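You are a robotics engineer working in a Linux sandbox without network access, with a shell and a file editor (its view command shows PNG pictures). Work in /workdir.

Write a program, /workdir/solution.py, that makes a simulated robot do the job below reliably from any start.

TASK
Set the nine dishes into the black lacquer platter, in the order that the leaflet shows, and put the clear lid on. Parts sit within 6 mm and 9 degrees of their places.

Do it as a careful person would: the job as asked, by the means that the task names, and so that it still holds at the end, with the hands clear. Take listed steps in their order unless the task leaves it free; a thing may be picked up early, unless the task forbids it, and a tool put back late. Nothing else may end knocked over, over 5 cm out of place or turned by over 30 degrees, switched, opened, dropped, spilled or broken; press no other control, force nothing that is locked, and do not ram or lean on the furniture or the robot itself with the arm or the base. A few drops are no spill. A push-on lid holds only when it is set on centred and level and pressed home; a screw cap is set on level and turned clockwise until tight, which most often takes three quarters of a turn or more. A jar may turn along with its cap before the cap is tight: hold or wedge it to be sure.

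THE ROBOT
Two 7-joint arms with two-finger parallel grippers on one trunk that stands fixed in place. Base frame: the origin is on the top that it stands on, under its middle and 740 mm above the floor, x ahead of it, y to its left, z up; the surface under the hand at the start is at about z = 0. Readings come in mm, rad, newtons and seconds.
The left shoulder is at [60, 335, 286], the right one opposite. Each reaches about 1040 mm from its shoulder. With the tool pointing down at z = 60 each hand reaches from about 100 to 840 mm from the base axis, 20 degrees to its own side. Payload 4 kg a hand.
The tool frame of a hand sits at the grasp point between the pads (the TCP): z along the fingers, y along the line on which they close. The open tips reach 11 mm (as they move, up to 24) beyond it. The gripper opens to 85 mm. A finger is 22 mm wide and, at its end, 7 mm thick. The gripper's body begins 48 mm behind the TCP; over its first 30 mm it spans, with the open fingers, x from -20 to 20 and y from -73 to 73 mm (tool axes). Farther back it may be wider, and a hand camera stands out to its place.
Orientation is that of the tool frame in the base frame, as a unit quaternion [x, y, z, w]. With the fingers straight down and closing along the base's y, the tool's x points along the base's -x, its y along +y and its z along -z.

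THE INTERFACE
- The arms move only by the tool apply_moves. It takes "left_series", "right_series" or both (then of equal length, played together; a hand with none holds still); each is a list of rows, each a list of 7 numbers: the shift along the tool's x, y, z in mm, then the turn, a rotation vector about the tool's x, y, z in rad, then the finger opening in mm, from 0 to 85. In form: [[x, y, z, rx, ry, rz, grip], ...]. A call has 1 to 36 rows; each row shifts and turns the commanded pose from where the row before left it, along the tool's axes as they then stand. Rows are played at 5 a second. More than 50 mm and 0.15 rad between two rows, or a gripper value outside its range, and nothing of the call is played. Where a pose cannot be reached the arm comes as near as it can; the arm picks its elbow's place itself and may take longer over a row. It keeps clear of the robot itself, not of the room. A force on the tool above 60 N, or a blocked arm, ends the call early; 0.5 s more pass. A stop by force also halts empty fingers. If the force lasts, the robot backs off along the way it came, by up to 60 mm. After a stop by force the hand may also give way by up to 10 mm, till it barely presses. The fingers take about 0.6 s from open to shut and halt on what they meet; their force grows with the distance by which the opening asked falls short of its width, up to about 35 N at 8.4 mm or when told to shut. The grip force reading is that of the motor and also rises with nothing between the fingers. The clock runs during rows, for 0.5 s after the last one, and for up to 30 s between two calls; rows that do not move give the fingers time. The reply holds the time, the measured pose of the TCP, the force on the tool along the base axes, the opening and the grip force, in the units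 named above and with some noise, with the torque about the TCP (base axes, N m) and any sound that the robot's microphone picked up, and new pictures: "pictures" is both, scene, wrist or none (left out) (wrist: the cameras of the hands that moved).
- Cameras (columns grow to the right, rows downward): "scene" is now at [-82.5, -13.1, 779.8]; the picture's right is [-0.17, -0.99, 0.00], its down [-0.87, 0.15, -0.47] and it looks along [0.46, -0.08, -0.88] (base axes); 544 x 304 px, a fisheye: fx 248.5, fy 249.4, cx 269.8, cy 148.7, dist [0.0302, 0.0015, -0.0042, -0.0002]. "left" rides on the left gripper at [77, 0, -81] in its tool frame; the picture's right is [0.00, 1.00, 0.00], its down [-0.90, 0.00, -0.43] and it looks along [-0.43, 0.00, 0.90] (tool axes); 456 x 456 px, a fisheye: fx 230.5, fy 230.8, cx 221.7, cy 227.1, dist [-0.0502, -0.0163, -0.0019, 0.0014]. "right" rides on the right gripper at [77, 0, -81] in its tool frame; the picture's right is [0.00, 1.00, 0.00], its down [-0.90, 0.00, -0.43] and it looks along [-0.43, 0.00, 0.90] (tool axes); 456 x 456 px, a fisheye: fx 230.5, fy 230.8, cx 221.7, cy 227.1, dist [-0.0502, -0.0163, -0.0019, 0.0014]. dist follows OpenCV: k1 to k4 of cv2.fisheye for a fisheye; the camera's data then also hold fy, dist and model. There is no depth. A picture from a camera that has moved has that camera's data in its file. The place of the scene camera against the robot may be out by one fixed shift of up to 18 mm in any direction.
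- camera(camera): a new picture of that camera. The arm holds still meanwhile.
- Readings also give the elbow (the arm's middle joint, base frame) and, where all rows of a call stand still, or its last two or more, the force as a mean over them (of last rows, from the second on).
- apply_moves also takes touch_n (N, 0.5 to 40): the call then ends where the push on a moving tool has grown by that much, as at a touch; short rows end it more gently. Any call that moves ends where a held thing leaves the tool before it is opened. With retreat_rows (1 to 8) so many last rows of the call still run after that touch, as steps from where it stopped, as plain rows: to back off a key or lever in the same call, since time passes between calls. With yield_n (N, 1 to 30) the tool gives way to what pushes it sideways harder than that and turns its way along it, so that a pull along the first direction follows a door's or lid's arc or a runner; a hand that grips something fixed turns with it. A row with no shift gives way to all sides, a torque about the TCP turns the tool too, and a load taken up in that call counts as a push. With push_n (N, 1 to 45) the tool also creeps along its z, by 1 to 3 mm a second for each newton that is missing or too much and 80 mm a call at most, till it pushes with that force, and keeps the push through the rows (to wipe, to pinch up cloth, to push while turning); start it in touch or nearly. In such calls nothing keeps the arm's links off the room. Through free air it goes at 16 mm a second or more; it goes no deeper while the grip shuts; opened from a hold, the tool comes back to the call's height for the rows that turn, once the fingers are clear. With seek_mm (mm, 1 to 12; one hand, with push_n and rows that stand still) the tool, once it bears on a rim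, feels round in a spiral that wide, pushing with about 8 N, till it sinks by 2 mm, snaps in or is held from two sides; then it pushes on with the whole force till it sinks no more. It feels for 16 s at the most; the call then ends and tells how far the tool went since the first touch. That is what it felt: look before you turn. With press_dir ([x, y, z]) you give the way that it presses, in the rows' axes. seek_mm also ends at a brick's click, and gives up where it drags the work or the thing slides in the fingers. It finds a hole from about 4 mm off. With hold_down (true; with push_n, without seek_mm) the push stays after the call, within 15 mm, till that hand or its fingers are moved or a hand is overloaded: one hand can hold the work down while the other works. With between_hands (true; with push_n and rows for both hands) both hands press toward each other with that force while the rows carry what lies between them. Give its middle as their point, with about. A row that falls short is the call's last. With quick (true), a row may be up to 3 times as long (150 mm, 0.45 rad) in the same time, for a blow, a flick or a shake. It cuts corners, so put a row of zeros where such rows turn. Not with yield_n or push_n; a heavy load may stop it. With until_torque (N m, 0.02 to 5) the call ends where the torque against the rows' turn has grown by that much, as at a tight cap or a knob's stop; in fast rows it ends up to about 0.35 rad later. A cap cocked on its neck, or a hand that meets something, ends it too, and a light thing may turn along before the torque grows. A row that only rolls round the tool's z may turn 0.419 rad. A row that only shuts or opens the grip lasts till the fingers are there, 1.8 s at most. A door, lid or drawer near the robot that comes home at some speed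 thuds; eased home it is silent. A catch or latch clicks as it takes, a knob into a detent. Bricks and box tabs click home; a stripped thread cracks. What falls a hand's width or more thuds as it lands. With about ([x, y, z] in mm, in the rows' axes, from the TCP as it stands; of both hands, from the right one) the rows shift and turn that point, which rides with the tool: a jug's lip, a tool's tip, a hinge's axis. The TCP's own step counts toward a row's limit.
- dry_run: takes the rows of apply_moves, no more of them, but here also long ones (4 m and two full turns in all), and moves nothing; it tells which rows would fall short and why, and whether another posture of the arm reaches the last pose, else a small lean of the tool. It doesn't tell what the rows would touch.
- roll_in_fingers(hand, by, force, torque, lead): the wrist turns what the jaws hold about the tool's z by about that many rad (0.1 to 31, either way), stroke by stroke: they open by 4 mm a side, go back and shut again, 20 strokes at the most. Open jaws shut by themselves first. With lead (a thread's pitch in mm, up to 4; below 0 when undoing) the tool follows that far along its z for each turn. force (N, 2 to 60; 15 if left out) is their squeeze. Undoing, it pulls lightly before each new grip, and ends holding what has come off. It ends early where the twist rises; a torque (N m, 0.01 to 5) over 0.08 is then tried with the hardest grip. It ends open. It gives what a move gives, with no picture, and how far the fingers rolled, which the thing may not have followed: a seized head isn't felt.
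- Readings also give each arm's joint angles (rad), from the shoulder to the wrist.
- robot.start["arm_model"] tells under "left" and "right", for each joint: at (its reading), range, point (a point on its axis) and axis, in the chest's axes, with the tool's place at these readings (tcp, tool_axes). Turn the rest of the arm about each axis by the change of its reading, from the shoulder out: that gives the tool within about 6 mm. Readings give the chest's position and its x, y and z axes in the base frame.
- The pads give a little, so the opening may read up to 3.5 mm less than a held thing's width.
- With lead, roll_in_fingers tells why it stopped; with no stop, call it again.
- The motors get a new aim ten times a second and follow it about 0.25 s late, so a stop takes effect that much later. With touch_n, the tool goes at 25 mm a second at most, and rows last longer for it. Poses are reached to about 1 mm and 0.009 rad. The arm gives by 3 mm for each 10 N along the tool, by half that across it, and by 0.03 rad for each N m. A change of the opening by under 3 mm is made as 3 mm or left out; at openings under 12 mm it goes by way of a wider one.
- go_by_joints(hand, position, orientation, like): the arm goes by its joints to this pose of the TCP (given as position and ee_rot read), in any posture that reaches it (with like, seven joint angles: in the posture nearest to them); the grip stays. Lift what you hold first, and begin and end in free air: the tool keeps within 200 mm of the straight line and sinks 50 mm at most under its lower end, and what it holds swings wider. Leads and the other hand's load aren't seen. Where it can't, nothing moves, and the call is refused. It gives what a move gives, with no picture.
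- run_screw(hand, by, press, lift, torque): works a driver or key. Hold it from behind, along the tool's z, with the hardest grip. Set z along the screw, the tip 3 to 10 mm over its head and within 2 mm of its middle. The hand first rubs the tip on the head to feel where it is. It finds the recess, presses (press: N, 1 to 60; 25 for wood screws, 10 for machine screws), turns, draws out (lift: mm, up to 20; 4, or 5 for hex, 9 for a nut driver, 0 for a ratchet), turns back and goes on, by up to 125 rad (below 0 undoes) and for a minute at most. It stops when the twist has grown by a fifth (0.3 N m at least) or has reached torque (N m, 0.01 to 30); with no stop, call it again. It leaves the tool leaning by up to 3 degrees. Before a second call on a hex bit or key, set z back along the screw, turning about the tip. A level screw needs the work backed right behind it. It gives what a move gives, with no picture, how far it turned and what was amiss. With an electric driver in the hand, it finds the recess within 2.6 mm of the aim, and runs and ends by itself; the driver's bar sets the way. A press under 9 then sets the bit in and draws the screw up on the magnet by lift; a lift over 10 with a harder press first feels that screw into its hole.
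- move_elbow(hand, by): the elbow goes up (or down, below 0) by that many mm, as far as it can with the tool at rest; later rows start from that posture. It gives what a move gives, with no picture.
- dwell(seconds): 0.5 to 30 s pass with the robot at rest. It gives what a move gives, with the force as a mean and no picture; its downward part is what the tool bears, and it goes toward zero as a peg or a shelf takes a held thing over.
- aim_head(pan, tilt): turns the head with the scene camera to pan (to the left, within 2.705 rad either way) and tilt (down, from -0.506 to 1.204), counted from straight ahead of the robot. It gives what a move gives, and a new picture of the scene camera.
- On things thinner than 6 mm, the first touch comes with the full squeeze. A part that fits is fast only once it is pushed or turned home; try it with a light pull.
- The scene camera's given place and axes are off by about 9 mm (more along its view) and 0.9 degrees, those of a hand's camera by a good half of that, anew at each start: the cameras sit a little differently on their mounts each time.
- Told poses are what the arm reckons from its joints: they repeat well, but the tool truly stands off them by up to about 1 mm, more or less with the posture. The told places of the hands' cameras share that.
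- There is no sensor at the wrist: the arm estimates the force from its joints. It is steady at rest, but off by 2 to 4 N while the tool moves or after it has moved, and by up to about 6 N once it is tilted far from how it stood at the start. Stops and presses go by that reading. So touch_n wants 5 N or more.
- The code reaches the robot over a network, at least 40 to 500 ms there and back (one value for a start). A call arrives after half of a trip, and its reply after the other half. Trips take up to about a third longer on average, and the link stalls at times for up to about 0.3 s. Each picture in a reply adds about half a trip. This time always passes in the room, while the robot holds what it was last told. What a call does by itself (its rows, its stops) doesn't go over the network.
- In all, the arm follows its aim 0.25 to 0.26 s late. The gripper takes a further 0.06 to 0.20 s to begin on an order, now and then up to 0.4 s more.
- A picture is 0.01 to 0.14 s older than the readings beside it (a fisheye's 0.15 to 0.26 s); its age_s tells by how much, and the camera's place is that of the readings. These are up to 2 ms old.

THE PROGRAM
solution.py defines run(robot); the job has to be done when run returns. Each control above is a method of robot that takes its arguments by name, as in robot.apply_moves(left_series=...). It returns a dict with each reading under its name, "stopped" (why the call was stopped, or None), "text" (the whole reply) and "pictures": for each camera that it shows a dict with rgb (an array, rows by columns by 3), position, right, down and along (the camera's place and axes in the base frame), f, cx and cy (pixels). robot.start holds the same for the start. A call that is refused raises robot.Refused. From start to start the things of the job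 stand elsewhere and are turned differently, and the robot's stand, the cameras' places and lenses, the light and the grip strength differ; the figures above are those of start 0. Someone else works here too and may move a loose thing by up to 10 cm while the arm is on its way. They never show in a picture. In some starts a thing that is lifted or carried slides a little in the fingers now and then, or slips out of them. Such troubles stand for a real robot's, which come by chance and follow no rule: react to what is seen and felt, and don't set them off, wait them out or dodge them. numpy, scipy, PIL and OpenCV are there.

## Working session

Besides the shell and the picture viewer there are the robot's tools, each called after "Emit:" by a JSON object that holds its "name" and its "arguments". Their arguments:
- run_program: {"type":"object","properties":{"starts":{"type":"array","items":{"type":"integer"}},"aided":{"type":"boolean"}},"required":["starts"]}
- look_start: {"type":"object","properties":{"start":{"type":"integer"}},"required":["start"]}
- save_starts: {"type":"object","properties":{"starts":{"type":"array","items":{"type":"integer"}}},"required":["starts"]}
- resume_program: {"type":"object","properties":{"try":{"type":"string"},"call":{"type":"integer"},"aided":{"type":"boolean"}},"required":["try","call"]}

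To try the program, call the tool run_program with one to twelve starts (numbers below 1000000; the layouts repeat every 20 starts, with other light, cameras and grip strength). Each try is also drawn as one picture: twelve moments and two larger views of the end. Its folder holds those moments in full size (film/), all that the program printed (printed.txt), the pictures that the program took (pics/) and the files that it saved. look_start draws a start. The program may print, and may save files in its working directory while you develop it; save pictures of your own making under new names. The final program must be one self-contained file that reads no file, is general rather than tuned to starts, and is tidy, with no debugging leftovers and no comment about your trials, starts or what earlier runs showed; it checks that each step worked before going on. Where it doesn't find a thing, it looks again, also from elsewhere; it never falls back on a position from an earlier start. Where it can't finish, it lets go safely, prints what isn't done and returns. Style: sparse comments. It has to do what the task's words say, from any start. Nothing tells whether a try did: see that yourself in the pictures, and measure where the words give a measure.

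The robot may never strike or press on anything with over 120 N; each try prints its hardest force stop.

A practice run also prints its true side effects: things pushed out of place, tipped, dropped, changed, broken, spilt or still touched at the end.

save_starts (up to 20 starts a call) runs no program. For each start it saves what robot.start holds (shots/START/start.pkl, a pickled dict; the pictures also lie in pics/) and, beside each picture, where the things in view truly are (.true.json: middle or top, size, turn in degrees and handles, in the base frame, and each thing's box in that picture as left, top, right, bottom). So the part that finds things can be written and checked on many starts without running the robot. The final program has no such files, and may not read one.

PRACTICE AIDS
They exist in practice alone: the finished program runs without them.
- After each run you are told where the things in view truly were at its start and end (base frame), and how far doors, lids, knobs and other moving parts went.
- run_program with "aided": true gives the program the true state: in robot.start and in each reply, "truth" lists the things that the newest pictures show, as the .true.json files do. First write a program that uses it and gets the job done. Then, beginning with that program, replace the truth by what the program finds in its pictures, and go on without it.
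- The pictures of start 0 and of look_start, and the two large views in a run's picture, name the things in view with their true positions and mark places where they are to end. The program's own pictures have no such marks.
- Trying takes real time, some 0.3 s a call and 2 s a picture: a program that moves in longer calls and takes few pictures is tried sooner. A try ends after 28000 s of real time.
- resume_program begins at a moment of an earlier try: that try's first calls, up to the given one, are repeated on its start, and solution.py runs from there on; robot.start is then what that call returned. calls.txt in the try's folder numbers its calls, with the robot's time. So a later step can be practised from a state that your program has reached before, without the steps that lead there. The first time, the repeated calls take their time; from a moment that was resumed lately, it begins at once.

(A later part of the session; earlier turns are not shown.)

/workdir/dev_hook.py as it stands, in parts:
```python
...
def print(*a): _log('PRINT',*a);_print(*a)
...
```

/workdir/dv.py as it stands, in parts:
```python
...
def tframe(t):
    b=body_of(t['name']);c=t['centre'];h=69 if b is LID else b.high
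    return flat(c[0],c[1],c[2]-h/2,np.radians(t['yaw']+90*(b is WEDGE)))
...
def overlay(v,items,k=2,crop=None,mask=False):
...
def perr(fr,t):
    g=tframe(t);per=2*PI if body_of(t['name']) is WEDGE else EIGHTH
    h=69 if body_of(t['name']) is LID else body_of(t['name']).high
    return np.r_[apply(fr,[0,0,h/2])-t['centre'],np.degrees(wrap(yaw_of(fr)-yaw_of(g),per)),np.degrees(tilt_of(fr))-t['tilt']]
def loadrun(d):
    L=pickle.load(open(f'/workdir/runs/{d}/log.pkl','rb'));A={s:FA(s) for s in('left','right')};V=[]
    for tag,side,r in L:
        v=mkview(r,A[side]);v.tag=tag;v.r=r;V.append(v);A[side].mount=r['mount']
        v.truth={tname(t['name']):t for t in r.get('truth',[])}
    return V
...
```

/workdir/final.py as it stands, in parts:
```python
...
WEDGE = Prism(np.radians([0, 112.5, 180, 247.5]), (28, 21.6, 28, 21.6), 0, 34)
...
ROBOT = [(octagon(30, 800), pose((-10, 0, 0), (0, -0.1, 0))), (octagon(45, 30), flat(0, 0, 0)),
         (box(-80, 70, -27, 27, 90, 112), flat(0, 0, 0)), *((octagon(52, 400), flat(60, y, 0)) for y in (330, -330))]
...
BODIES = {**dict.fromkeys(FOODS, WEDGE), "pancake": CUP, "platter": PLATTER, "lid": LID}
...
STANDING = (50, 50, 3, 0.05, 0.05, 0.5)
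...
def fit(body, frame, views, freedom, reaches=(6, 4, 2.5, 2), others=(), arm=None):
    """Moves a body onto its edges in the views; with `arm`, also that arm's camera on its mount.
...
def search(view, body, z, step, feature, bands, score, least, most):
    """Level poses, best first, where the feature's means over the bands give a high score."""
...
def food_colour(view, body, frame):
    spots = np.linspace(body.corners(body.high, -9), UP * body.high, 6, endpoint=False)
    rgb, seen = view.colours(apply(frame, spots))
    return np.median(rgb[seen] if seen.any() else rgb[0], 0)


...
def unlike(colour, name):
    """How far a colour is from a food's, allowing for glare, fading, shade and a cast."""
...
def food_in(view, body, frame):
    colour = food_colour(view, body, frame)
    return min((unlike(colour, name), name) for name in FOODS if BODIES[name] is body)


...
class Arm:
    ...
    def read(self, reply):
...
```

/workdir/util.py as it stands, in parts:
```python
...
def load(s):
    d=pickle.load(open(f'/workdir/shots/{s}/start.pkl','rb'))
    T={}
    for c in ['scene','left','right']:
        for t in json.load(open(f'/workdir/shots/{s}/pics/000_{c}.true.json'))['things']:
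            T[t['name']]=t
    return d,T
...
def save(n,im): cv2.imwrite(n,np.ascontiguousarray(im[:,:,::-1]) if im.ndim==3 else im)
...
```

```bash
cd /workdir && cat > t17.py <<'E'
import glob,re,numpy as np,sys
for d in sorted(glob.glob('runs/01[2-9]_*')):
    J={'left':[],'right':[]}
    try: L=open(d+'/debug.txt').read().split('\n')
    except: continue
    for l in L:
        m=re.search(r'pic \d+ # \d+ (left|right) .*\[(.*)\]',l)
        if m: J[m[1]].append([float(x) for x in m[2].split(',')])
    s=d[5:]
    for k,v in J.items():
        v=np.array(v)
        if len(v): s+=f" | {k} first {v[0,:3].round(1)} j1 {v[:,0].min():.1f}..{v[:,0].max():.1f} j2 {v[:,1].min():.1f} j3 {v[:,2].min():.1f}..{v[:,2].max():.1f}"
    print(s,sum('dry' in l for l in L))
E
python t17.py; head -12 runs/019_start21/calls.txt | cut -c1-200; python - <<'E'
import pickle,glob
for f in sorted(glob.glob('shots/*/start.pkl'))[:25]:
    s=pickle.load(open(f,'rb'));print(f,s['left_joint angles'],s['right_joint angles'])
print(s['arm_model']['left'])
E
```

```text
012_start0 | left first [ 0.2  0.2 -0.8] j1 -0.6..1.8 j2 0.0 j3 -0.9..1.2 | right first [ 0.1  0.2 -1. ] j1 -1.8..1.7 j2 0.0 j3 -2.1..0.3 0
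012_start10 | left first [ 0.3  0.1 -0.7] j1 -0.5..1.3 j2 0.0 j3 -1.2..0.8 | right first [-0.   0.2 -1.2] j1 -1.9..0.8 j2 0.1 j3 -1.5..0.1 0
012_start11 | left first [ 0.6  0.1 -0.5] j1 -1.4..1.7 j2 0.1 j3 -1.9..0.9 | right first [ 2.9 -0.5  1.5] j1 -0.4..2.9 j2 -1.0 j3 -0.5..2.6 22
012_start17 | left first [ 0.3  0.1 -0.8] j1 -0.8..1.9 j2 -0.1 j3 -0.8..1.7 | right first [1.  0.1 0. ] j1 -0.5..1.4 j2 0.1 j3 -0.7..1.1 0
012_start3 | left first [ 0.5  0.1 -0.6] j1 -0.7..1.6 j2 -0.0 j3 -0.6..1.2 | right first [ 0.9  0.1 -0.1] j1 -0.5..1.4 j2 -0.0 j3 -0.8..1.0 5
012_start8 | left first [-0.1  0.3 -1.3] j1 -0.9..1.3 j2 0.0 j3 -1.3..0.4 | right first [ 0.5  0.1 -0.6] j1 -1.2..1.9 j2 0.0 j3 -1.2..0.5 50
014_start1 | left first [ 0.7  0.1 -0.3] j1 -0.4..1.9 j2 0.0 j3 -0.3..1.5 | right first [ 0.8  0.1 -0.2] j1 -0.8..1.2 j2 -0.0 j3 -0.9..1.0 0
014_start11 | left first [ 0.6  0.1 -0.5] j1 -0.3..1.6 j2 0.0 j3 -0.6..0.9 | right first [ 2.9 -0.5  1.5] j1 1.1..3.0 j2 -1.0 j3 0.9..2.7 86
014_start12 | left first [ 0.4  0.1 -0.7] j1 -0.5..1.7 j2 -0.0 j3 -0.7..1.1 | right first [ 0.   0.2 -1.2] j1 -2.2..1.0 j2 0.1 j3 -2.0..-0.0 0
014_start13 | left first [ 0.   0.2 -1.2] j1 -0.9..1.4 j2 0.0 j3 -1.2..0.6 | right first [-0.   0.3 -1.3] j1 -0.9..1.1 j2 0.1 j3 -1.8..-0.1 0
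014_start2 | left first [ 0.3  0.1 -0.8] j1 -0.5..1.4 j2 0.0 j3 -0.8..0.8 | right first [-0.1  0.3 -1.4] j1 -2.4..1.1 j2 -0.2 j3 -2.1..-0.1 2
014_start6 | left first [ 0.7  0.1 -0.3] j1 -0.1..1.6 j2 0.1 j3 -0.4..1.2 | right first [ 0.6  0.1 -0.5] j1 -1.4..1.1 j2 -0.0 j3 -1.6..0.6 0
014_start7 | left first [ 0.2  0.2 -0.9] j1 -1.1..1.3 j2 0.0 j3 -2.2..0.5 | right first [ 0.1  0.2 -1. ] j1 -1.4..1.0 j2 0.1 j3 -2.2..0.2 10
014_start9 | left first [-0.1  0.4 -1.4] j1 -1.1..1.9 j2 -0.0 j3 -1.4..0.9 | right first [ 0.5  0.1 -0.6] j1 -1.4..1.3 j2 0.1 j3 -1.2..0.5 0
016_start14 | left first [ 0.4  0.1 -0.7] j1 -1.4..1.5 j2 0.1 j3 -0.7..0.9 | right first [1.1 0.1 0.2] j1 0.3..1.2 j2 0.0 j3 -0.2..1.3 0
016_start15 | left first [-0.   0.3 -1.3] j1 -0.9..1.5 j2 -0.0 j3 -1.3..0.8 | right first [ 0.2  0.2 -0.9] j1 -1.8..1.1 j2 0.0 j3 -1.3..0.3 0
016_start16 | left first [ 0.4  0.1 -0.6] j1 -0.4..1.7 j2 0.0 j3 -0.6..0.9 | right first [ 0.1  0.2 -1.1] j1 -2.2..0.9 j2 -0.0 j3 -1.6..0.2 0
016_start18 | left first [-0.1  0.3 -1.4] j1 -1.0..1.6 j2 0.0 j3 -1.4..1.0 | right first [ 0.7  0.1 -0.4] j1 -1.5..1.0 j2 0.1 j3 -2.1..0.7 0
016_start19 | left first [ 0.2  0.2 -1. ] j1 -1.5..1.4 j2 0.1 j3 -1.0..1.0 | right first [ 1.   0.1 -0. ] j1 0.1..1.5 j2 0.1 j3 -0.6..1.0 0
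016_start20 | left first [ 0.5  0.1 -0.6] j1 -0.4..1.7 j2 0.0 j3 -0.8..1.3 | right first [-0.   0.3 -1.3] j1 -2.0..1.8 j2 0.0 j3 -1.7..0.3 0
016_start23 | left first [-0.1  0.4 -1.5] j1 -1.1..1.2 j2 0.0 j3 -1.5..0.5 | right first [ 0.9  0.1 -0.1] j1 -0.4..1.3 j2 -0.0 j3 -0.8..1.0 0
016_start28 | left first [-0.1  0.3 -1.3] j1 -0.9..1.3 j2 -0.0 j3 -1.3..0.5 | right first [ 0.3  0.2 -0.8] j1 -1.8..1.8 j2 0.1 j3 -1.4..0.4 53
016_start30 | left first [ 0.3  0.1 -0.7] j1 -0.5..1.6 j2 0.0 j3 -1.1..0.6 | right first [-0.1  0.4 -1.4] j1 -2.0..1.6 j2 0.1 j3 -2.0..0.1 7
016_start37 | left first [ 0.5  0.1 -0.5] j1 -0.9..1.9 j2 -0.0 j3 -0.5..1.9 | right first [1.1 0.1 0.1] j1 -0.7..1.4 j2 0.0 j3 -0.6..1.2 0
016_start4 | left first [-0.1  0.5 -1.5] j1 -1.1..1.0 j2 0.0 j3 -1.5..0.5 | right first [ 0.4  0.1 -0.7] j1 -1.3..1.1 j2 0.0 j3 -2.1..0.4 0
016_start5 | left first [ 0.8  0.1 -0.2] j1 -0.0..1.9 j2 0.0 j3 -0.3..1.0 | right first [ 0.6  0.1 -0.4] j1 -1.1..1.2 j2 -0.0 j3 -1.0..0.8 0
017_start41 | left first [ 0.7  0.1 -0.3] j1 -0.2..1.7 j2 0.0 j3 -0.3..1.5 | right first [ 0.6  0.1 -0.4] j1 -1.3..1.1 j2 0.1 j3 -1.3..0.7 0
017_start45 | left first [ 0.6  0.1 -0.4] j1 -0.3..1.5 j2 0.1 j3 -0.4..0.8 | right first [ 2.9 -0.5  1.5] j1 1.2..3.0 j2 -1.1 j3 1.0..2.5 4
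017_start46 | left first [1.1 0.1 0.1] j1 0.2..1.5 j2 0.1 j3 -0.3..1.3 | right first [ 0.5  0.1 -0.5] j1 -1.4..0.5 j2 0.1 j3 -1.1..0.6 0
017_start53 | left first [ 0.4  0.1 -0.6] j1 -0.4..1.4 j2 0.1 j3 -0.6..0.9 | right first [ 0.3  0.1 -0.7] j1 -1.2..0.7 j2 0.1 j3 -1.6..0.4 0
017_start56 | left first [ 0.4  0.1 -0.6] j1 -0.6..1.5 j2 0.1 j3 -0.8..0.6 | right first [-0.1  0.4 -1.5] j1 -1.6..0.3 j2 0.1 j3 -2.0..-0.2 0
017_start59 | left first [ 0.   0.2 -1.2] j1 -0.9..0.6 j2 0.1 j3 -1.2..0.7 | right first [1.2 0.1 0.2] j1 -0.5..1.3 j2 0.1 j3 -0.6..1.3 0
018_start61 | left first [-0.1  0.3 -1.4] j1 -1.1..1.5 j2 -0.0 j3 -1.4..0.8 | right first [ 0.9  0.1 -0.1] j1 -0.5..1.3 j2 -0.0 j3 -0.9..1.1 0
018_start65 | left first [ 0.5  0.1 -0.5] j1 -0.4..1.5 j2 0.0 j3 -1.1..0.7 | right first [ 2.9 -0.5  1.5] j1 1.0..3.0 j2 -1.3 j3 1.0..2.7 8
018_start66 | left first [ 0.6  0.1 -0.4] j1 -0.2..1.6 j2 0.1 j3 -0.5..0.9 | right first [ 0.5  0.1 -0.6] j1 -1.6..0.6 j2 -0.0 j3 -1.2..0.7 0
018_start73 | left first [ 0.4  0.1 -0.7] j1 -0.5..1.7 j2 0.0 j3 -0.9..0.8 | right first [ 0.1  0.2 -1.1] j1 -0.7..1.0 j2 0.1 j3 -1.7..0.1 1
018_start76 | left first [ 0.5  0.1 -0.6] j1 -0.4..1.8 j2 -0.0 j3 -0.6..1.1 | right first [-0.1  0.4 -1.5] j1 -2.1..1.0 j2 0.0 j3 -1.8..0.3 0
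018_start79 | left first [-0.   0.3 -1.2] j1 -1.6..1.4 j2 0.0 j3 -1.2..0.9 | right first [ 1.   0.1 -0. ] j1 -0.4..1.5 j2 0.1 j3 -0.6..1.1 0
019_start21 | left first [ 2.9 -0.5  1.5] j1 1.4..3.0 j2 -0.7 j3 1.3..2.6 | right first [ 0.9  0.1 -0.1] j1 -0.6..1.3 j2 0.1 j3 -0.9..1.0 24
019_start22 | left first [ 0.2  0.2 -0.9] j1 -0.6..1.8 j2 -0.0 j3 -0.9..0.8 | right first [-0.   0.3 -1.2] j1 -1.7..1.1 j2 0.1 j3 -2.2..-0.0 0
019_start24 | left first [ 2.9 -0.5  1.5] j1 1.5..3.0 j2 -0.7 j3 1.3..2.6 | right first [ 0.3  0.1 -0.7] j1 -1.2..0.8 j2 0.1 j3 -1.6..0.4 24
019_start25 | left first [ 0.6  0.1 -0.5] j1 -0.3..1.5 j2 0.1 j3 -1.0..0.8 | right first [ 0.8  0.1 -0.3] j1 -0.8..1.4 j2 -0.0 j3 -0.9..0.9 0
1 0.1 s dry_run
2 7.8 s apply_moves
3 13.6 s apply_moves
4 13.7 s dry_run
5 21.4 s apply_moves
6 22.2 s apply_moves
7 22.3 s dry_run
8 30.1 s apply_moves
9 31.6 s apply_moves
10 31.7 s camera
11 32.0 s dry_run
12 36.2 s apply_moves
shots/0/start.pkl [-0.047, 0.368, -0.75, 1.456, 0.251, 1.415, 2.433] [-0.293, 0.276, -0.855, 1.587, 0.209, 1.374, 2.557]
shots/1/start.pkl [0.482, 0.62, 1.175, 1.539, -0.579, 1.37, -2.4] [0.642, 0.271, -0.122, 1.41, 0.033, 1.463, 2.379]
shots/10/start.pkl [-0.024, 0.316, -0.642, 1.499, 0.192, 1.389, 2.513] [-0.436, 0.525, -1.054, 1.478, 0.461, 1.407, 2.512]
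shots/11/start.pkl [0.346, 0.487, -0.382, 1.482, 0.187, 1.211, 2.389] [2.056, -0.77, 1.429, 1.712, 0.759, 1.567, 2.456]
shots/12/start.pkl [-0.087, 0.215, -0.534, 1.66, 0.113, 1.297, 2.674] [-0.407, 0.562, -1.025, 1.545, 0.49, 1.314, 2.466]
shots/13/start.pkl [-0.503, 0.429, -1.012, 1.445, 0.363, 1.466, 2.635] [-0.457, 0.56, -1.127, 1.47, 0.506, 1.428, 2.459]
shots/14/start.pkl [-0.171, 0.443, 0.564, 1.445, -0.239, 1.321, -2.393] [0.897, 0.525, 0.0, 1.443, 0.0, 1.175, 2.239]
shots/15/start.pkl [-0.665, 0.436, -1.157, 1.51, 0.4, 1.456, 2.639] [-0.187, 0.363, -0.815, 1.658, 0.276, 1.241, 2.454]
shots/16/start.pkl [0.056, 0.356, -0.553, 1.613, 0.195, 1.227, 2.496] [-0.417, 0.49, -0.906, 1.613, 0.403, 1.237, 2.576]
shots/17/start.pkl [-0.255, 0.4, 0.456, 1.548, -0.182, 1.237, -2.403] [0.801, 0.405, -0.005, 1.548, 0.003, 1.187, 2.335]
shots/18/start.pkl [-0.63, 0.398, -1.311, 1.676, 0.391, 1.37, 2.4] [0.375, 0.393, -0.291, 1.325, 0.11, 1.44, 2.482]
shots/19/start.pkl [-0.935, 0.091, 0.363, 1.669, -0.033, 1.388, -1.838] [0.822, 0.363, 0.016, 1.344, -0.005, 1.433, 2.335]
shots/2/start.pkl [-0.002, 0.431, -0.714, 1.593, 0.297, 1.229, 2.375] [-0.538, 0.583, -1.241, 1.48, 0.552, 1.468, 2.435]
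shots/3/start.pkl [0.23, 0.354, 0.651, 1.609, -0.222, 1.255, -2.684] [0.668, 0.298, -0.108, 1.475, 0.031, 1.372, 2.363]
shots/4/start.pkl [-0.667, 0.565, -1.621, 1.567, 0.565, 1.6, 2.197] [0.042, 0.4, -0.634, 1.573, 0.246, 1.25, 2.424]
shots/5/start.pkl [0.569, 0.742, -0.148, 0.724, 0.101, 1.679, 2.471] [0.384, 0.283, 0.859, 1.677, -0.222, 1.285, -2.623]
shots/6/start.pkl [0.55, 0.716, -0.138, 0.757, 0.091, 1.676, 2.498] [0.147, 0.182, 0.709, 1.716, -0.124, 1.292, -2.552]
shots/7/start.pkl [-0.091, 0.579, -0.731, 1.435, 0.393, 1.276, 2.47] [-0.26, 0.284, -0.834, 1.578, 0.215, 1.372, 2.545]
shots/8/start.pkl [-0.651, 0.506, -1.192, 1.581, 0.475, 1.381, 2.555] [0.199, 0.368, -0.471, 1.384, 0.164, 1.429, 2.473]
shots/9/start.pkl [-0.548, 0.775, -1.299, 1.501, 0.749, 1.433, 2.365] [0.209, 0.44, -0.525, 1.456, 0.223, 1.306, 2.391]
{'at': [-0.54891, 0.77458, -1.29905, 1.50046, 0.74857, 1.43309, 2.36422], 'range': [[-3.05433, 3.05433], [-2.19911, 2.19911], [-3.05433, 3.05433], [0.03491, 2.53073], [-3.05433, 3.05433], [-2.04204, 2.04204], [-3.05433, 3.05433]], 'point': [[60.0, 330.0, -128.3], [57.2, 334.6, 0.0], [179.4, 416.8, 150.4], [302.1, 489.8, 305.1], [446.5, 341.3, 280.8], [521.2, 267.6, 266.3], [521.2, 267.5, 98.9]], 'axis': [[0.0, 0.0, -1.0], [-0.5217, 0.8531, 0.0], [0.5966, 0.3649, 0.7148], [0.4474, 0.5882, -0.6737], [0.7065, -0.6943, -0.137], [0.701, 0.7132, 0.0006], [0.0007, 0.0001, -1.0]], 'slides': [False, False, False, False, False, False, False], 'tcp': [521.3, 267.6, -43.2], 'tool_axes': [[-1.0, -0.0006, -0.0007], [-0.0006, 1.0, 0.0001], [0.0007, 0.0001, -1.0]]}
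```

```bash
cd /workdir && for s in 22 25; do grep -v -E "^ *[0-9.]+ +(dry|fit|pic |#)" runs/019_start$s/debug.txt | grep -E -A7 "DROPPED|PRINT" | cut -c1-170 | grep -v -E "hold change|hover|let go|set_wedge|^--"; echo; done
```

```text
 414.3 DROPPED pickled radish [ 203.  -101.5   67. ] yaw 132.0 tilt 0.1 rel platter [-36.7 -70.6  67. ] yaw 153.1 tilt 0.1 46.4
 414.3 PRINT Trying again: the pickled radish slipped out
 439.5   fallen 0.67 [ 103.2 -208.9   34.2] yaw 104.5 tilt 177.2  ERR [-0.2 -1.3  0.2] 113.5 tilt 180
 477.6   fallen 0.73 [ 102.9 -207.    33.3] yaw -65.5 tilt 178.5  ERR [-0.7 -0.3 -0.7] -56.5 tilt 180
 477.6 search_round pickled radish [ 102.9 -207.    33.3] yaw -65.5 tilt 178.5 ERR [-0.7 -0.3 -0.7] -56.5 tilt 180 (20.5s)
 477.6 locate pickled radish [ 102.9 -207.    33.3] yaw -65.5 tilt 178.5 ERR [-0.7 -0.3 -0.7] -56.5 tilt 180 (21.6s)
 491.2 recheck ['carrot', 'cucumber', 'egg white', 'beef'] (0.2s)
 491.2 choose pickled radish left direct=False w56.0 cost 12.6 lean 2.62 take [374.47, -1.4, 38.28, -0.33, 0.02, -0.54] leave [627.66, -0.92, 57.26, -0.65, 0.0, 0.75] (1.
 803.4 DROPPED pancake [ 269.8 -144.1   75.5] yaw 60.5 tilt 0.0 rel platter [ 41.  -87.3  75.5] yaw 81.6 tilt 0.0 48.4
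 803.4 PRINT Trying again: the pancake slipped out
 813.0 locate pancake [ 272.  -171.8   11. ] yaw 9.4 tilt 21.8 ERR [0.3 0.4 1.3] -0.6 tilt 21 (2.4s)
 813.0 choose pancake left direct=False w58 cost 2.4 lean 0.00 take [678.8, -1.22, 63.5, -0.18, 0.01, 0.38] leave [621.66, -0.91, 56.52, -1.03, 0.0, 0.0] (4.0s)
 825.6 pick pancake w 58.0 [ 271.8 -171.9   11. ] yaw 10.0 tilt 21.3 ERR [  0.1   2.5 -12.7] 0.0 tilt 21 (0.3s)
 848.5 locate pancake [ 440.  -162.7    0.5] yaw -21.1 tilt 0.0 ERR [0.  0.3 0.5] -0.1 tilt 0 (2.0s)
 902.8 PRINT Trying again: no hand can take the pickled radish
 915.3 locate pickled radish [199.9 -30.3   9.2] yaw 47.4 tilt 1.5 ERR [-7.8 -2.   1.2] -112.6 tilt 0 (2.2s)
 915.3 PRINT Trying again: no hand can take the pickled radish
 928.2 locate pickled radish [207.1 -28.    8.5] yaw 159.7 tilt 1.4 ERR [-0.5 -0.1  0.5] -0.3 tilt 0 (2.3s)
 951.2 locate lid [ 407.5 -339.4    7.9] yaw 38.9 tilt 0.0 ERR [-0.5 -0.4 -0.6] -0.1 tilt 0 (1.8s)
 951.2 choose lid right direct=True w26 cost 0.7 lean 0.00 take [347.55, -0.02, 84.16, -0.08, -0.0, -0.0] leave [349.44, 0.95, 94.3, 0.25, 0.0, 0.0] (1.4s)
 963.8 pick lid w 26.0 [ 407.  -339.8    8. ] yaw 38.9 tilt 0.0 ERR [ -0.   -0.8 -14.5] -0.1 tilt 0 (0.3s)
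 971.6 DROPPED lid [262.8 -47.4  68. ] yaw 114.0 tilt 0.0 rel platter [ 0. -0. 68.] yaw 135.0 tilt 0.0 16.0
 971.6 PRINT Trying again: the lid slipped out
1003.4   fallen 0.49 [278.2 -60.9  26.3] yaw -27.7 tilt 14.6  ERR [ 0.4 -1.8 -1.4] -1.7 tilt 17
1003.4 search_round lid [276.5 -58.3  28.3] yaw -26.0 tilt 16.6 ERR [-0.6 -0.7  0.3] 0.0 tilt 17 (28.3s)
1003.4 locate lid [276.5 -58.3  28.3] yaw -26.0 tilt 16.6 ERR [-0.6 -0.7  0.3] 0.0 tilt 17 (30.2s)
1003.4 choose lid right direct=False w26 cost 5.2 lean 0.00 take [387.4, 0.62, 101.36, -0.29, 0.21, 0.2] leave [300.11, -0.03, 76.3, 0.45, 0.0, 0.0] (2.4s)
1041.9 pick lid w 25.6 [276.4 -58.3  28.6] yaw -25.7 tilt 16.6 ERR [ -1.8   0.2 -14.4] 0.3 tilt 17 (0.5s)
1187.8 PRINT The platter is filled and its lid is on.

 197.4 DROPPED carrot [ 389.9 -125.4   54.5] yaw -3.6 tilt 0.0 rel platter [62.5 -1.5 54.5] yaw -0.0 tilt 0.0 45.9
 197.4 PRINT Trying again: the carrot slipped out
 212.4 locate carrot [ 382.5 -121.5    8.9] yaw -3.8 tilt 0.0 ERR [-0.5 -0.5  0.9] 0.2 tilt 0 (1.9s)
 212.4 choose carrot left direct=False w56 cost 4.4 lean 0.00 take [558.05, -0.95, 49.86, -0.68, 0.0, -0.0] leave [480.68, -1.4, 41.0, -0.23, 0.0, 0.0] (3.4s)
 230.4 pick carrot w 55.9 [ 382.6 -121.5    8.8] yaw -4.0 tilt 0.0 ERR [-0.4 -2.5 -3.2] 1.0 tilt 6 (0.3s)
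 231.6 PRINT Trying again: the carrot slipped out
 245.9 locate carrot [ 381.1 -118.9    9.3] yaw -7.7 tilt 0.0 ERR [-0.9 -0.9  1.3] -0.7 tilt 0 (1.8s)
 260.2 choose carrot right direct=False w56 cost 6.4 lean 0.00 take [386.76, 0.59, 50.27, 0.85, -0.0, 0.0] leave [387.26, 0.19, 41.0, 1.32, 0.0, 0.0] (3.4s)
 275.3 pick carrot w 55.9 [ 381.7 -118.1    8.3] yaw -7.7 tilt 0.0 ERR [  0.7  -0.1 -13.7] 0.3 tilt 0 (0.3s)
 300.5 locate carrot [ 440.3 -258.7    0.5] yaw -3.2 tilt 0.0 ERR [0.3 0.3 0.5] -0.2 tilt 0 (1.7s)
 464.1 DROPPED egg white [ 330.3 -115.    55. ] yaw -99.8 tilt 0.0 rel platter [ 0.1  5.  55. ] yaw -96.3 tilt 0.0 45.9
 464.1 PRINT Trying again: the egg white slipped out
 476.0 locate egg white [326.8 -90.4   8.7] yaw -101.9 tilt 0.0 ERR [-0.2  0.6  0.7] 0.1 tilt 0 (1.8s)
 476.0 choose egg white right direct=False w56 cost 4.3 lean 0.00 take [361.15, 0.73, 49.65, -0.94, 0.0, 0.0] leave [305.81, -0.16, 41.0, 0.1, 0.0, 0.0] (4.4s)
 492.1 pick egg white w 55.9 [326.7 -90.2   8.7] yaw -101.7 tilt 0.0 ERR [ -0.3  -0.2 -13.3] 0.3 tilt 0 (0.3s)
 517.4 locate egg white [ 363.9 -379.4    8.5] yaw -91.6 tilt 0.0 ERR [-0.1  0.6  0.5] -0.6 tilt 0 (2.3s)
 706.0 DROPPED egg yolk [230.3 -52.5  55. ] yaw -175.0 tilt 0.0 rel platter [-102.4   63.8   55. ] yaw -171.8 tilt 0.0 45.9
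 706.0 PRINT Trying again: the egg yolk slipped out
 719.1 locate egg yolk [226.8 -33.7   1.2] yaw -160.9 tilt 0.0 ERR [-0.2 -0.7  1.2] 0.1 tilt 0 (2.1s)
 719.1 choose egg yolk left direct=False w56 cost 3.9 lean 0.00 take [399.94, -1.14, 42.18, -0.09, -0.0, -0.0] leave [437.35, -1.39, 41.0, -0.03, 0.0, 0.0] (6.8s)
 739.5 pick egg yolk w 55.9 [227.3 -33.5   1. ] yaw -160.9 tilt 0.0 ERR [ -0.7  -0.5 -13. ] 0.1 tilt 0 (0.3s)
 763.9 locate egg yolk [ 139.9 -101.6    0.8] yaw -171.2 tilt 0.0 ERR [-1.1 -0.6  0.8] -0.2 tilt 0 (1.7s)
1007.3 DROPPED lid [ 374.6 -160.3  103.7] yaw 75.5 tilt 0.5 rel platter [ 47.7 -36.8 103.7] yaw 78.8 tilt 0.5 16.3
1007.3 PRINT Trying again: the lid slipped out
1020.1 locate lid [ 469.3 -556.4    4.9] yaw 10.0 tilt 3.7 ERR [-0.5  0.8 -1.6] -0.0 tilt 3 (1.6s)
1020.1 choose lid right direct=True w26 cost 0.9 lean 0.00 take [488.62, -0.53, 81.07, 0.7, 0.06, 0.03] leave [342.13, 0.67, 94.3, 0.06, -0.0, 0.0] (1.2s)
1034.7 pick lid w 25.9 [ 468.9 -556.6    5.2] yaw 9.7 tilt 3.4 ERR [ -0.9   0.7 -14.4] -0.3 tilt 3 (0.4s)
1059.0 PRINT The platter is filled and its lid is on.
```

```bash
cd /workdir && awk '$1>=866 && $1<=940' runs/019_start22/debug.txt | grep -v "#.*{" | cut -c1-150; cat dv.py | head -60; cat ed.py
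```

```text
 868.9    pic 93 # 470 left hover pancake [1.068, 0.531, -0.009, 1.852, 0.007, 0.759, 0.857]
 868.9      fit hand 0.97 [-0.2  1.1 -1.1] 0.7
 868.9      fit hand 0.96 [-0.2  1.2  3.9] 0.7
 868.9   hold change [-0.9 -0.2 -1.1] [0.6 0.3 0.2]  ERR [0.3 1.  0.4] 0.2 tilt 0
 868.9      fit level 1.0 [ 0.3  0.2 -0. ] 0.0
 868.9 hover platter [262.7 -47.6  -0. ] yaw -21.1 tilt 0.0 ERR [ 0.7  0.4 -0. ] -0.1 tilt 0 (0.1s)
 884.8   let go at [ 1.5  0.1 -0.3] yaw -45.2 tilt 0.1
 889.7    pic 94 # 483 left confirm pancake [0.963, 0.38, -0.031, 1.888, 0.012, 0.869, 0.873]
 889.7      fit level 1.0 [-0.1 -0.1 -0. ] 0.0
 889.7 confirm pancake True off [ 1.2 -2.3 -0.3] yaw 0.5 tilt 1.4 ERR [ 0.4 -0.9  0.2] 0.6 tilt 0 (0.1s)
 891.8    pic 95 # 486 left recheck  [0.942, 0.346, -0.035, 1.888, 0.012, 0.904, 0.901]
 891.8      fit level 1.0 [ 0.2  0.2 -0. ] 0.0
 891.8 recheck ['carrot', 'cucumber', 'egg white', 'beef', 'egg yolk', 'mushroom', 'red cabbage', 'pancake'] (0.2s)
 894.3    pic 96 # 489 left locate pickled radish [0.993, 0.321, -0.08, 2.047, 0.035, 0.778, 0.885]
 902.8    pic 97 # 492 left locate pickled radish [1.59, 0.494, 0.62, 2.046, -0.429, 0.73, -1.539]
 902.8      fit upright 0.52 [0.4 1.2 1. ] 0.0
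 902.8      fit free 0.64 [-2.2 -1.1 -0.9] 5.9
 902.8      fit free 0.64 [-4.1 -1.4 -1.9] 5.7
 902.8      fit upright 0.54 [-1.2 -3.1  0.5] 0.0
 902.8      fit free 0.69 [-3.3 -1.4 -1. ] 8.2
 902.8      fit free 0.62 [-1.9 -6.3  0.4] 1.2
 902.8      fit upright 0.55 [-0.2  0.4 -0.9] 0.0
 902.8      fit free 0.63 [ 0.2 -0.6 -0.1] 2.8
 902.8      fit free 0.63 [-0.5 -2.   0.9] 2.9
 902.8 locate pickled radish [201.9 -14.2   7.4] yaw -86.8 tilt 8.2 ERR [-3.7 14.2 -0.8] 113.2 tilt 0 (2.2s)
 902.8 PRINT Trying again: no hand can take the pickled radish
 907.3    pic 98 # 495 left locate pickled radish [1.766, 0.461, 0.653, 1.922, -0.361, 0.878, -1.759]
 915.3    pic 99 # 498 left locate pickled radish [1.183, 0.471, -0.002, 1.963, 0.007, 0.709, 0.393]
 915.3      fit upright 0.47 [ 0.1 -0.1  0.1] 0.0
 915.3      fit free 0.54 [1.5 3.  0.8] 8.8
 915.3      fit free 0.54 [1.6 3.1 0.7] 8.7
 915.3      fit upright 0.46 [0.9 0.9 2.3] 0.0
 915.3      fit free 0.54 [0.6 1.7 1.1] 3.7
 915.3      fit free 0.54 [-1.   1.2 -1.1] 3.8
 915.3      fit upright 0.58 [ 0.5  2.6 -0.5] 0.0
 915.3      fit free 0.72 [-0.6 -3.8  0.1] 1.5
 915.3      fit free 0.43 [-7.9  3.2 -3.2] 14.1
 915.3 locate pickled radish [199.9 -30.3   9.2] yaw 47.4 tilt 1.5 ERR [-7.8 -2.   1.2] -112.6 tilt 0 (2.2s)
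 915.3 PRINT Trying again: no hand can take the pickled radish
 919.7    pic 100 # 501 left locate pickled radish [1.107, 0.283, -0.023, 2.098, 0.002, 0.759, 0.473]
 928.2    pic 101 # 504 left locate pickled radish [1.665, 0.49, 0.681, 2.04, -0.45, 0.756, -1.918]
 928.2      fit upright 0.5 [-0.1 -0.1 -0.5] 0.0
 928.2      fit free 0.62 [-1.8 -2.2  2.9] 6.0
 928.2      fit free 0.62 [-2.2 -2.1  3.4] 6.0
 928.2      fit upright 0.67 [0.6 1.4 0.6] 0.0
 928.2      fit free 0.64 [ 1.5 -1.7  0.1] 5.0
 928.2      fit free 0.83 [-3.1 -6.4 -0.2] 1.4
 928.2      fit upright 0.3 [ 0.1 -0.5 -0.8] 0.0
 928.2      fit free 0.2 [-4.  -0.3 -0.9] 5.1
 928.2      fit free 0.33 [-3.3 -0.2  1.8] 4.8
 928.2 locate pickled radish [207.1 -28.    8.5] yaw 159.7 tilt 1.4 ERR [-0.5 -0.1  0.5] -0.3 tilt 0 (2.3s)
import pickle,sys,time,types
from util import save,grid
for f in ('a_base','b_vision','b2_fallen'): exec(compile(open(f'/workdir/src/{f}.py').read(),f,'exec'))
np.set_printoptions(precision=2,suppress=True,linewidth=170)
class FA:
    def __init__(s,side): s.side=side; s.mount=np.eye(4)
def mkview(r,arm):
    arm.now=pose(r[arm.side+'_position'],Rotation.from_quat(r[arm.side+'_ee_rot']).as_rotvec());arm.width=r[arm.side+'_grip_width']
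    return View(r['pictures'][arm.side],arm)
def body_of(n): return CUP if 'pancake' in n else WEDGE if 'dish' in n else LID if 'lid' in n else PLATTER if 'lacquer' in n else None
def tframe(t):
    b=body_of(t['name']);c=t['centre'];h=69 if b is LID else b.high
    return flat(c[0],c[1],c[2]-h/2,np.radians(t['yaw']+90*(b is WEDGE)))
def loadlog(path):
    L=pickle.load(open(path,'rb'));A={s:FA(s) for s in('left','right')};T={}
    V=[]
    for tag,side,r in L:
        v=mkview(r,A[side]);v.tag=tag;V.append(v)
        v.truth={t['name']:t for t in r.get('truth',[])};T.update(v.truth)
    return V,A,T
def centre_crop(v,p,c=60,k=3):
    im=cv2.resize(v.rgb.clip(0,255).astype(np.uint8),None,fx=k,fy=k,interpolation=cv2.INTER_CUBIC);u=(v.project(np.array(p,float))*k).astype(int).clip(0,456*k);c*=k
    return np.pad(im,((c,c),(c,c),(0,0)))[u[1]:u[1]+2*c,u[0]:u[0]+2*c]
def overlay(v,items,k=2,crop=None,mask=False):
    im=v.rgb.clip(0,255).astype(np.uint8)
    im=cv2.resize(im,None,fx=k,fy=k,interpolation=cv2.INTER_CUBIC)
    P=lambda u:tuple(int(x) for x in ((u+.5)*k-.5)*16)
    for body,fr in items:
        m,p,n,s=match_edges(v,body,fr,2,())
        for a,b,c,d in zip(v.project(apply(fr,m)),p,n,s):
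            t=c[::-1]*(3,-3);ok=abs((a-b)@c)<1 and d>10
            cv2.line(im,P(a-t),P(a+t),(0,255,0) if ok else (0,128,255),1,cv2.LINE_AA,4)
    if mask:
        for b,fr in v.blockers:
            for u in v.project(apply(fr,b.skin(3))): cv2.circle(im,P(u),12,(0,255,255),-1,cv2.LINE_AA,4)
    if crop is not None:
        u=(v.project(apply(items[0][1],[0,0,items[0][0].high]))*k).astype(int).clip(0,456*k);c=crop*k
        im=np.pad(im,((c,c),(c,c),(0,0)))[u[1]:u[1]+2*c,u[0]:u[0]+2*c]
    return im
def perr(fr,t):
    g=tframe(t);per=2*PI if body_of(t['name']) is WEDGE else EIGHTH
    h=69 if body_of(t['name']) is LID else body_of(t['name']).high
    return np.r_[apply(fr,[0,0,h/2])-t['centre'],np.degrees(wrap(yaw_of(fr)-yaw_of(g),per)),np.degrees(tilt_of(fr))-t['tilt']]
def loadrun(d):
    L=pickle.load(open(f'/workdir/runs/{d}/log.pkl','rb'));A={s:FA(s) for s in('left','right')};V=[]
    for tag,side,r in L:
        v=mkview(r,A[side]);v.tag=tag;v.r=r;V.append(v);A[side].mount=r['mount']
        v.truth={tname(t['name']):t for t in r.get('truth',[])}
    return V
def tname(n): return {'lacquer platter':'platter','platter lid':'lid'}.get(n,n.replace(' dish',''))
def label(im,t):
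    im=np.ascontiguousarray(im);cv2.putText(im,t,(4,im.shape[0]-6),0,.5,(255,255,0),1,cv2.LINE_AA);return im
def raw(v): return v.r['pictures'][v.arm.side]['rgb'].copy()
def ray(v,px):
    d=(np.array(px,float)-v.middle)/v.focus;r=np.linalg.norm(d);a=np.linspace(0,1.5,3000)
    th=np.interp(r,a*np.polyval([*v.dist[::-1],1],a**2),a)
    return v.eye,v.frame[:3,:3]@np.r_[np.sin(th)*d/r,np.cos(th)]
def tri(*pairs):
    A=np.zeros((3,3));b=np.zeros(3)
    for v,px in pairs:
def sub(f,*pairs):
    s=open(f).read()
    for a,b in zip(pairs[::2],pairs[1::2]):
        assert a in s,(f,a[:70]);s=s.replace(a,b)
    open(f,'w').write(s)
```

```bash
cd /workdir && cat > t18.py <<'E'
from dv import *
V=loadrun('019_start22')
ims=[]
for i in (94,95,96,97):
    v=V[i];fr=tframe(V[96].truth['pickled radish'])
    ims.append(overlay(v,[(WEDGE,fr)],k=4,crop=60))
    others=[(BODIES[n],f) for n,f in v.r['things'].items() if n not in('pickled radish','lid')]+ROBOT
    f,s=fit(WEDGE,fr,[v],STANDING,(10,7,5,3,2,2),others);f2,s2=fit(WEDGE,fr,[v],STANDING,(4,3,2,2),others)
    print(i,s,perr(f,V[96].truth['pickled radish']),s2,perr(f2,V[96].truth['pickled radish']),food_colour(v,WEDGE,fr),unlike(food_colour(v,WEDGE,fr),'pickled radish'),food_in(v,WEDGE,fr))
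    print(v.r['things']['pickled radish'][:3,3])
save('v/x.png',np.hstack(ims))
E
python t18.py
```

```text
94 0.4620170915675729 [ 4.04  4.49 -0.04 -7.32  0.07] 0.6651113949053319 [-0.2  -0.71  1.19 -0.39  0.35] [202.06 160.77 175.43] 1.1788222102870403 (np.float64(1.1788222102870403), 'pickled radish')
[207.02 -28.07   7.86]
95 0.7560845975091387 [-0.52 -0.5   0.37 -0.9   0.17] 0.7495720755469151 [-0.63 -0.43  0.3  -0.83  0.4 ] [201.78 154.26 171.64] 0.7337164149003413 (np.float64(0.7337164149003413), 'pickled radish')
[206.89 -28.41   7.86]
96 0.7629614048745312 [ 3.44  9.95 -0.42 -0.46  0.4 ] 0.9729448802088342 [-0.01  0.3   0.24 -0.2   0.53] [197.82 147.6  167.13] 0.5452258504626256 (np.float64(0.5452258504626256), 'pickled radish')
[207.09 -28.06   7.86]
97 0.5265649502193454 [4.35 4.86 7.31 1.43 4.54] 0.9174997416325394 [-0.03 -0.45  1.13  0.31  0.59] [181.92 128.43 146.42] 1.785264539580637 (np.float64(1.785264539580637), 'pickled radish')
[210.78 -18.07   7.39]
```

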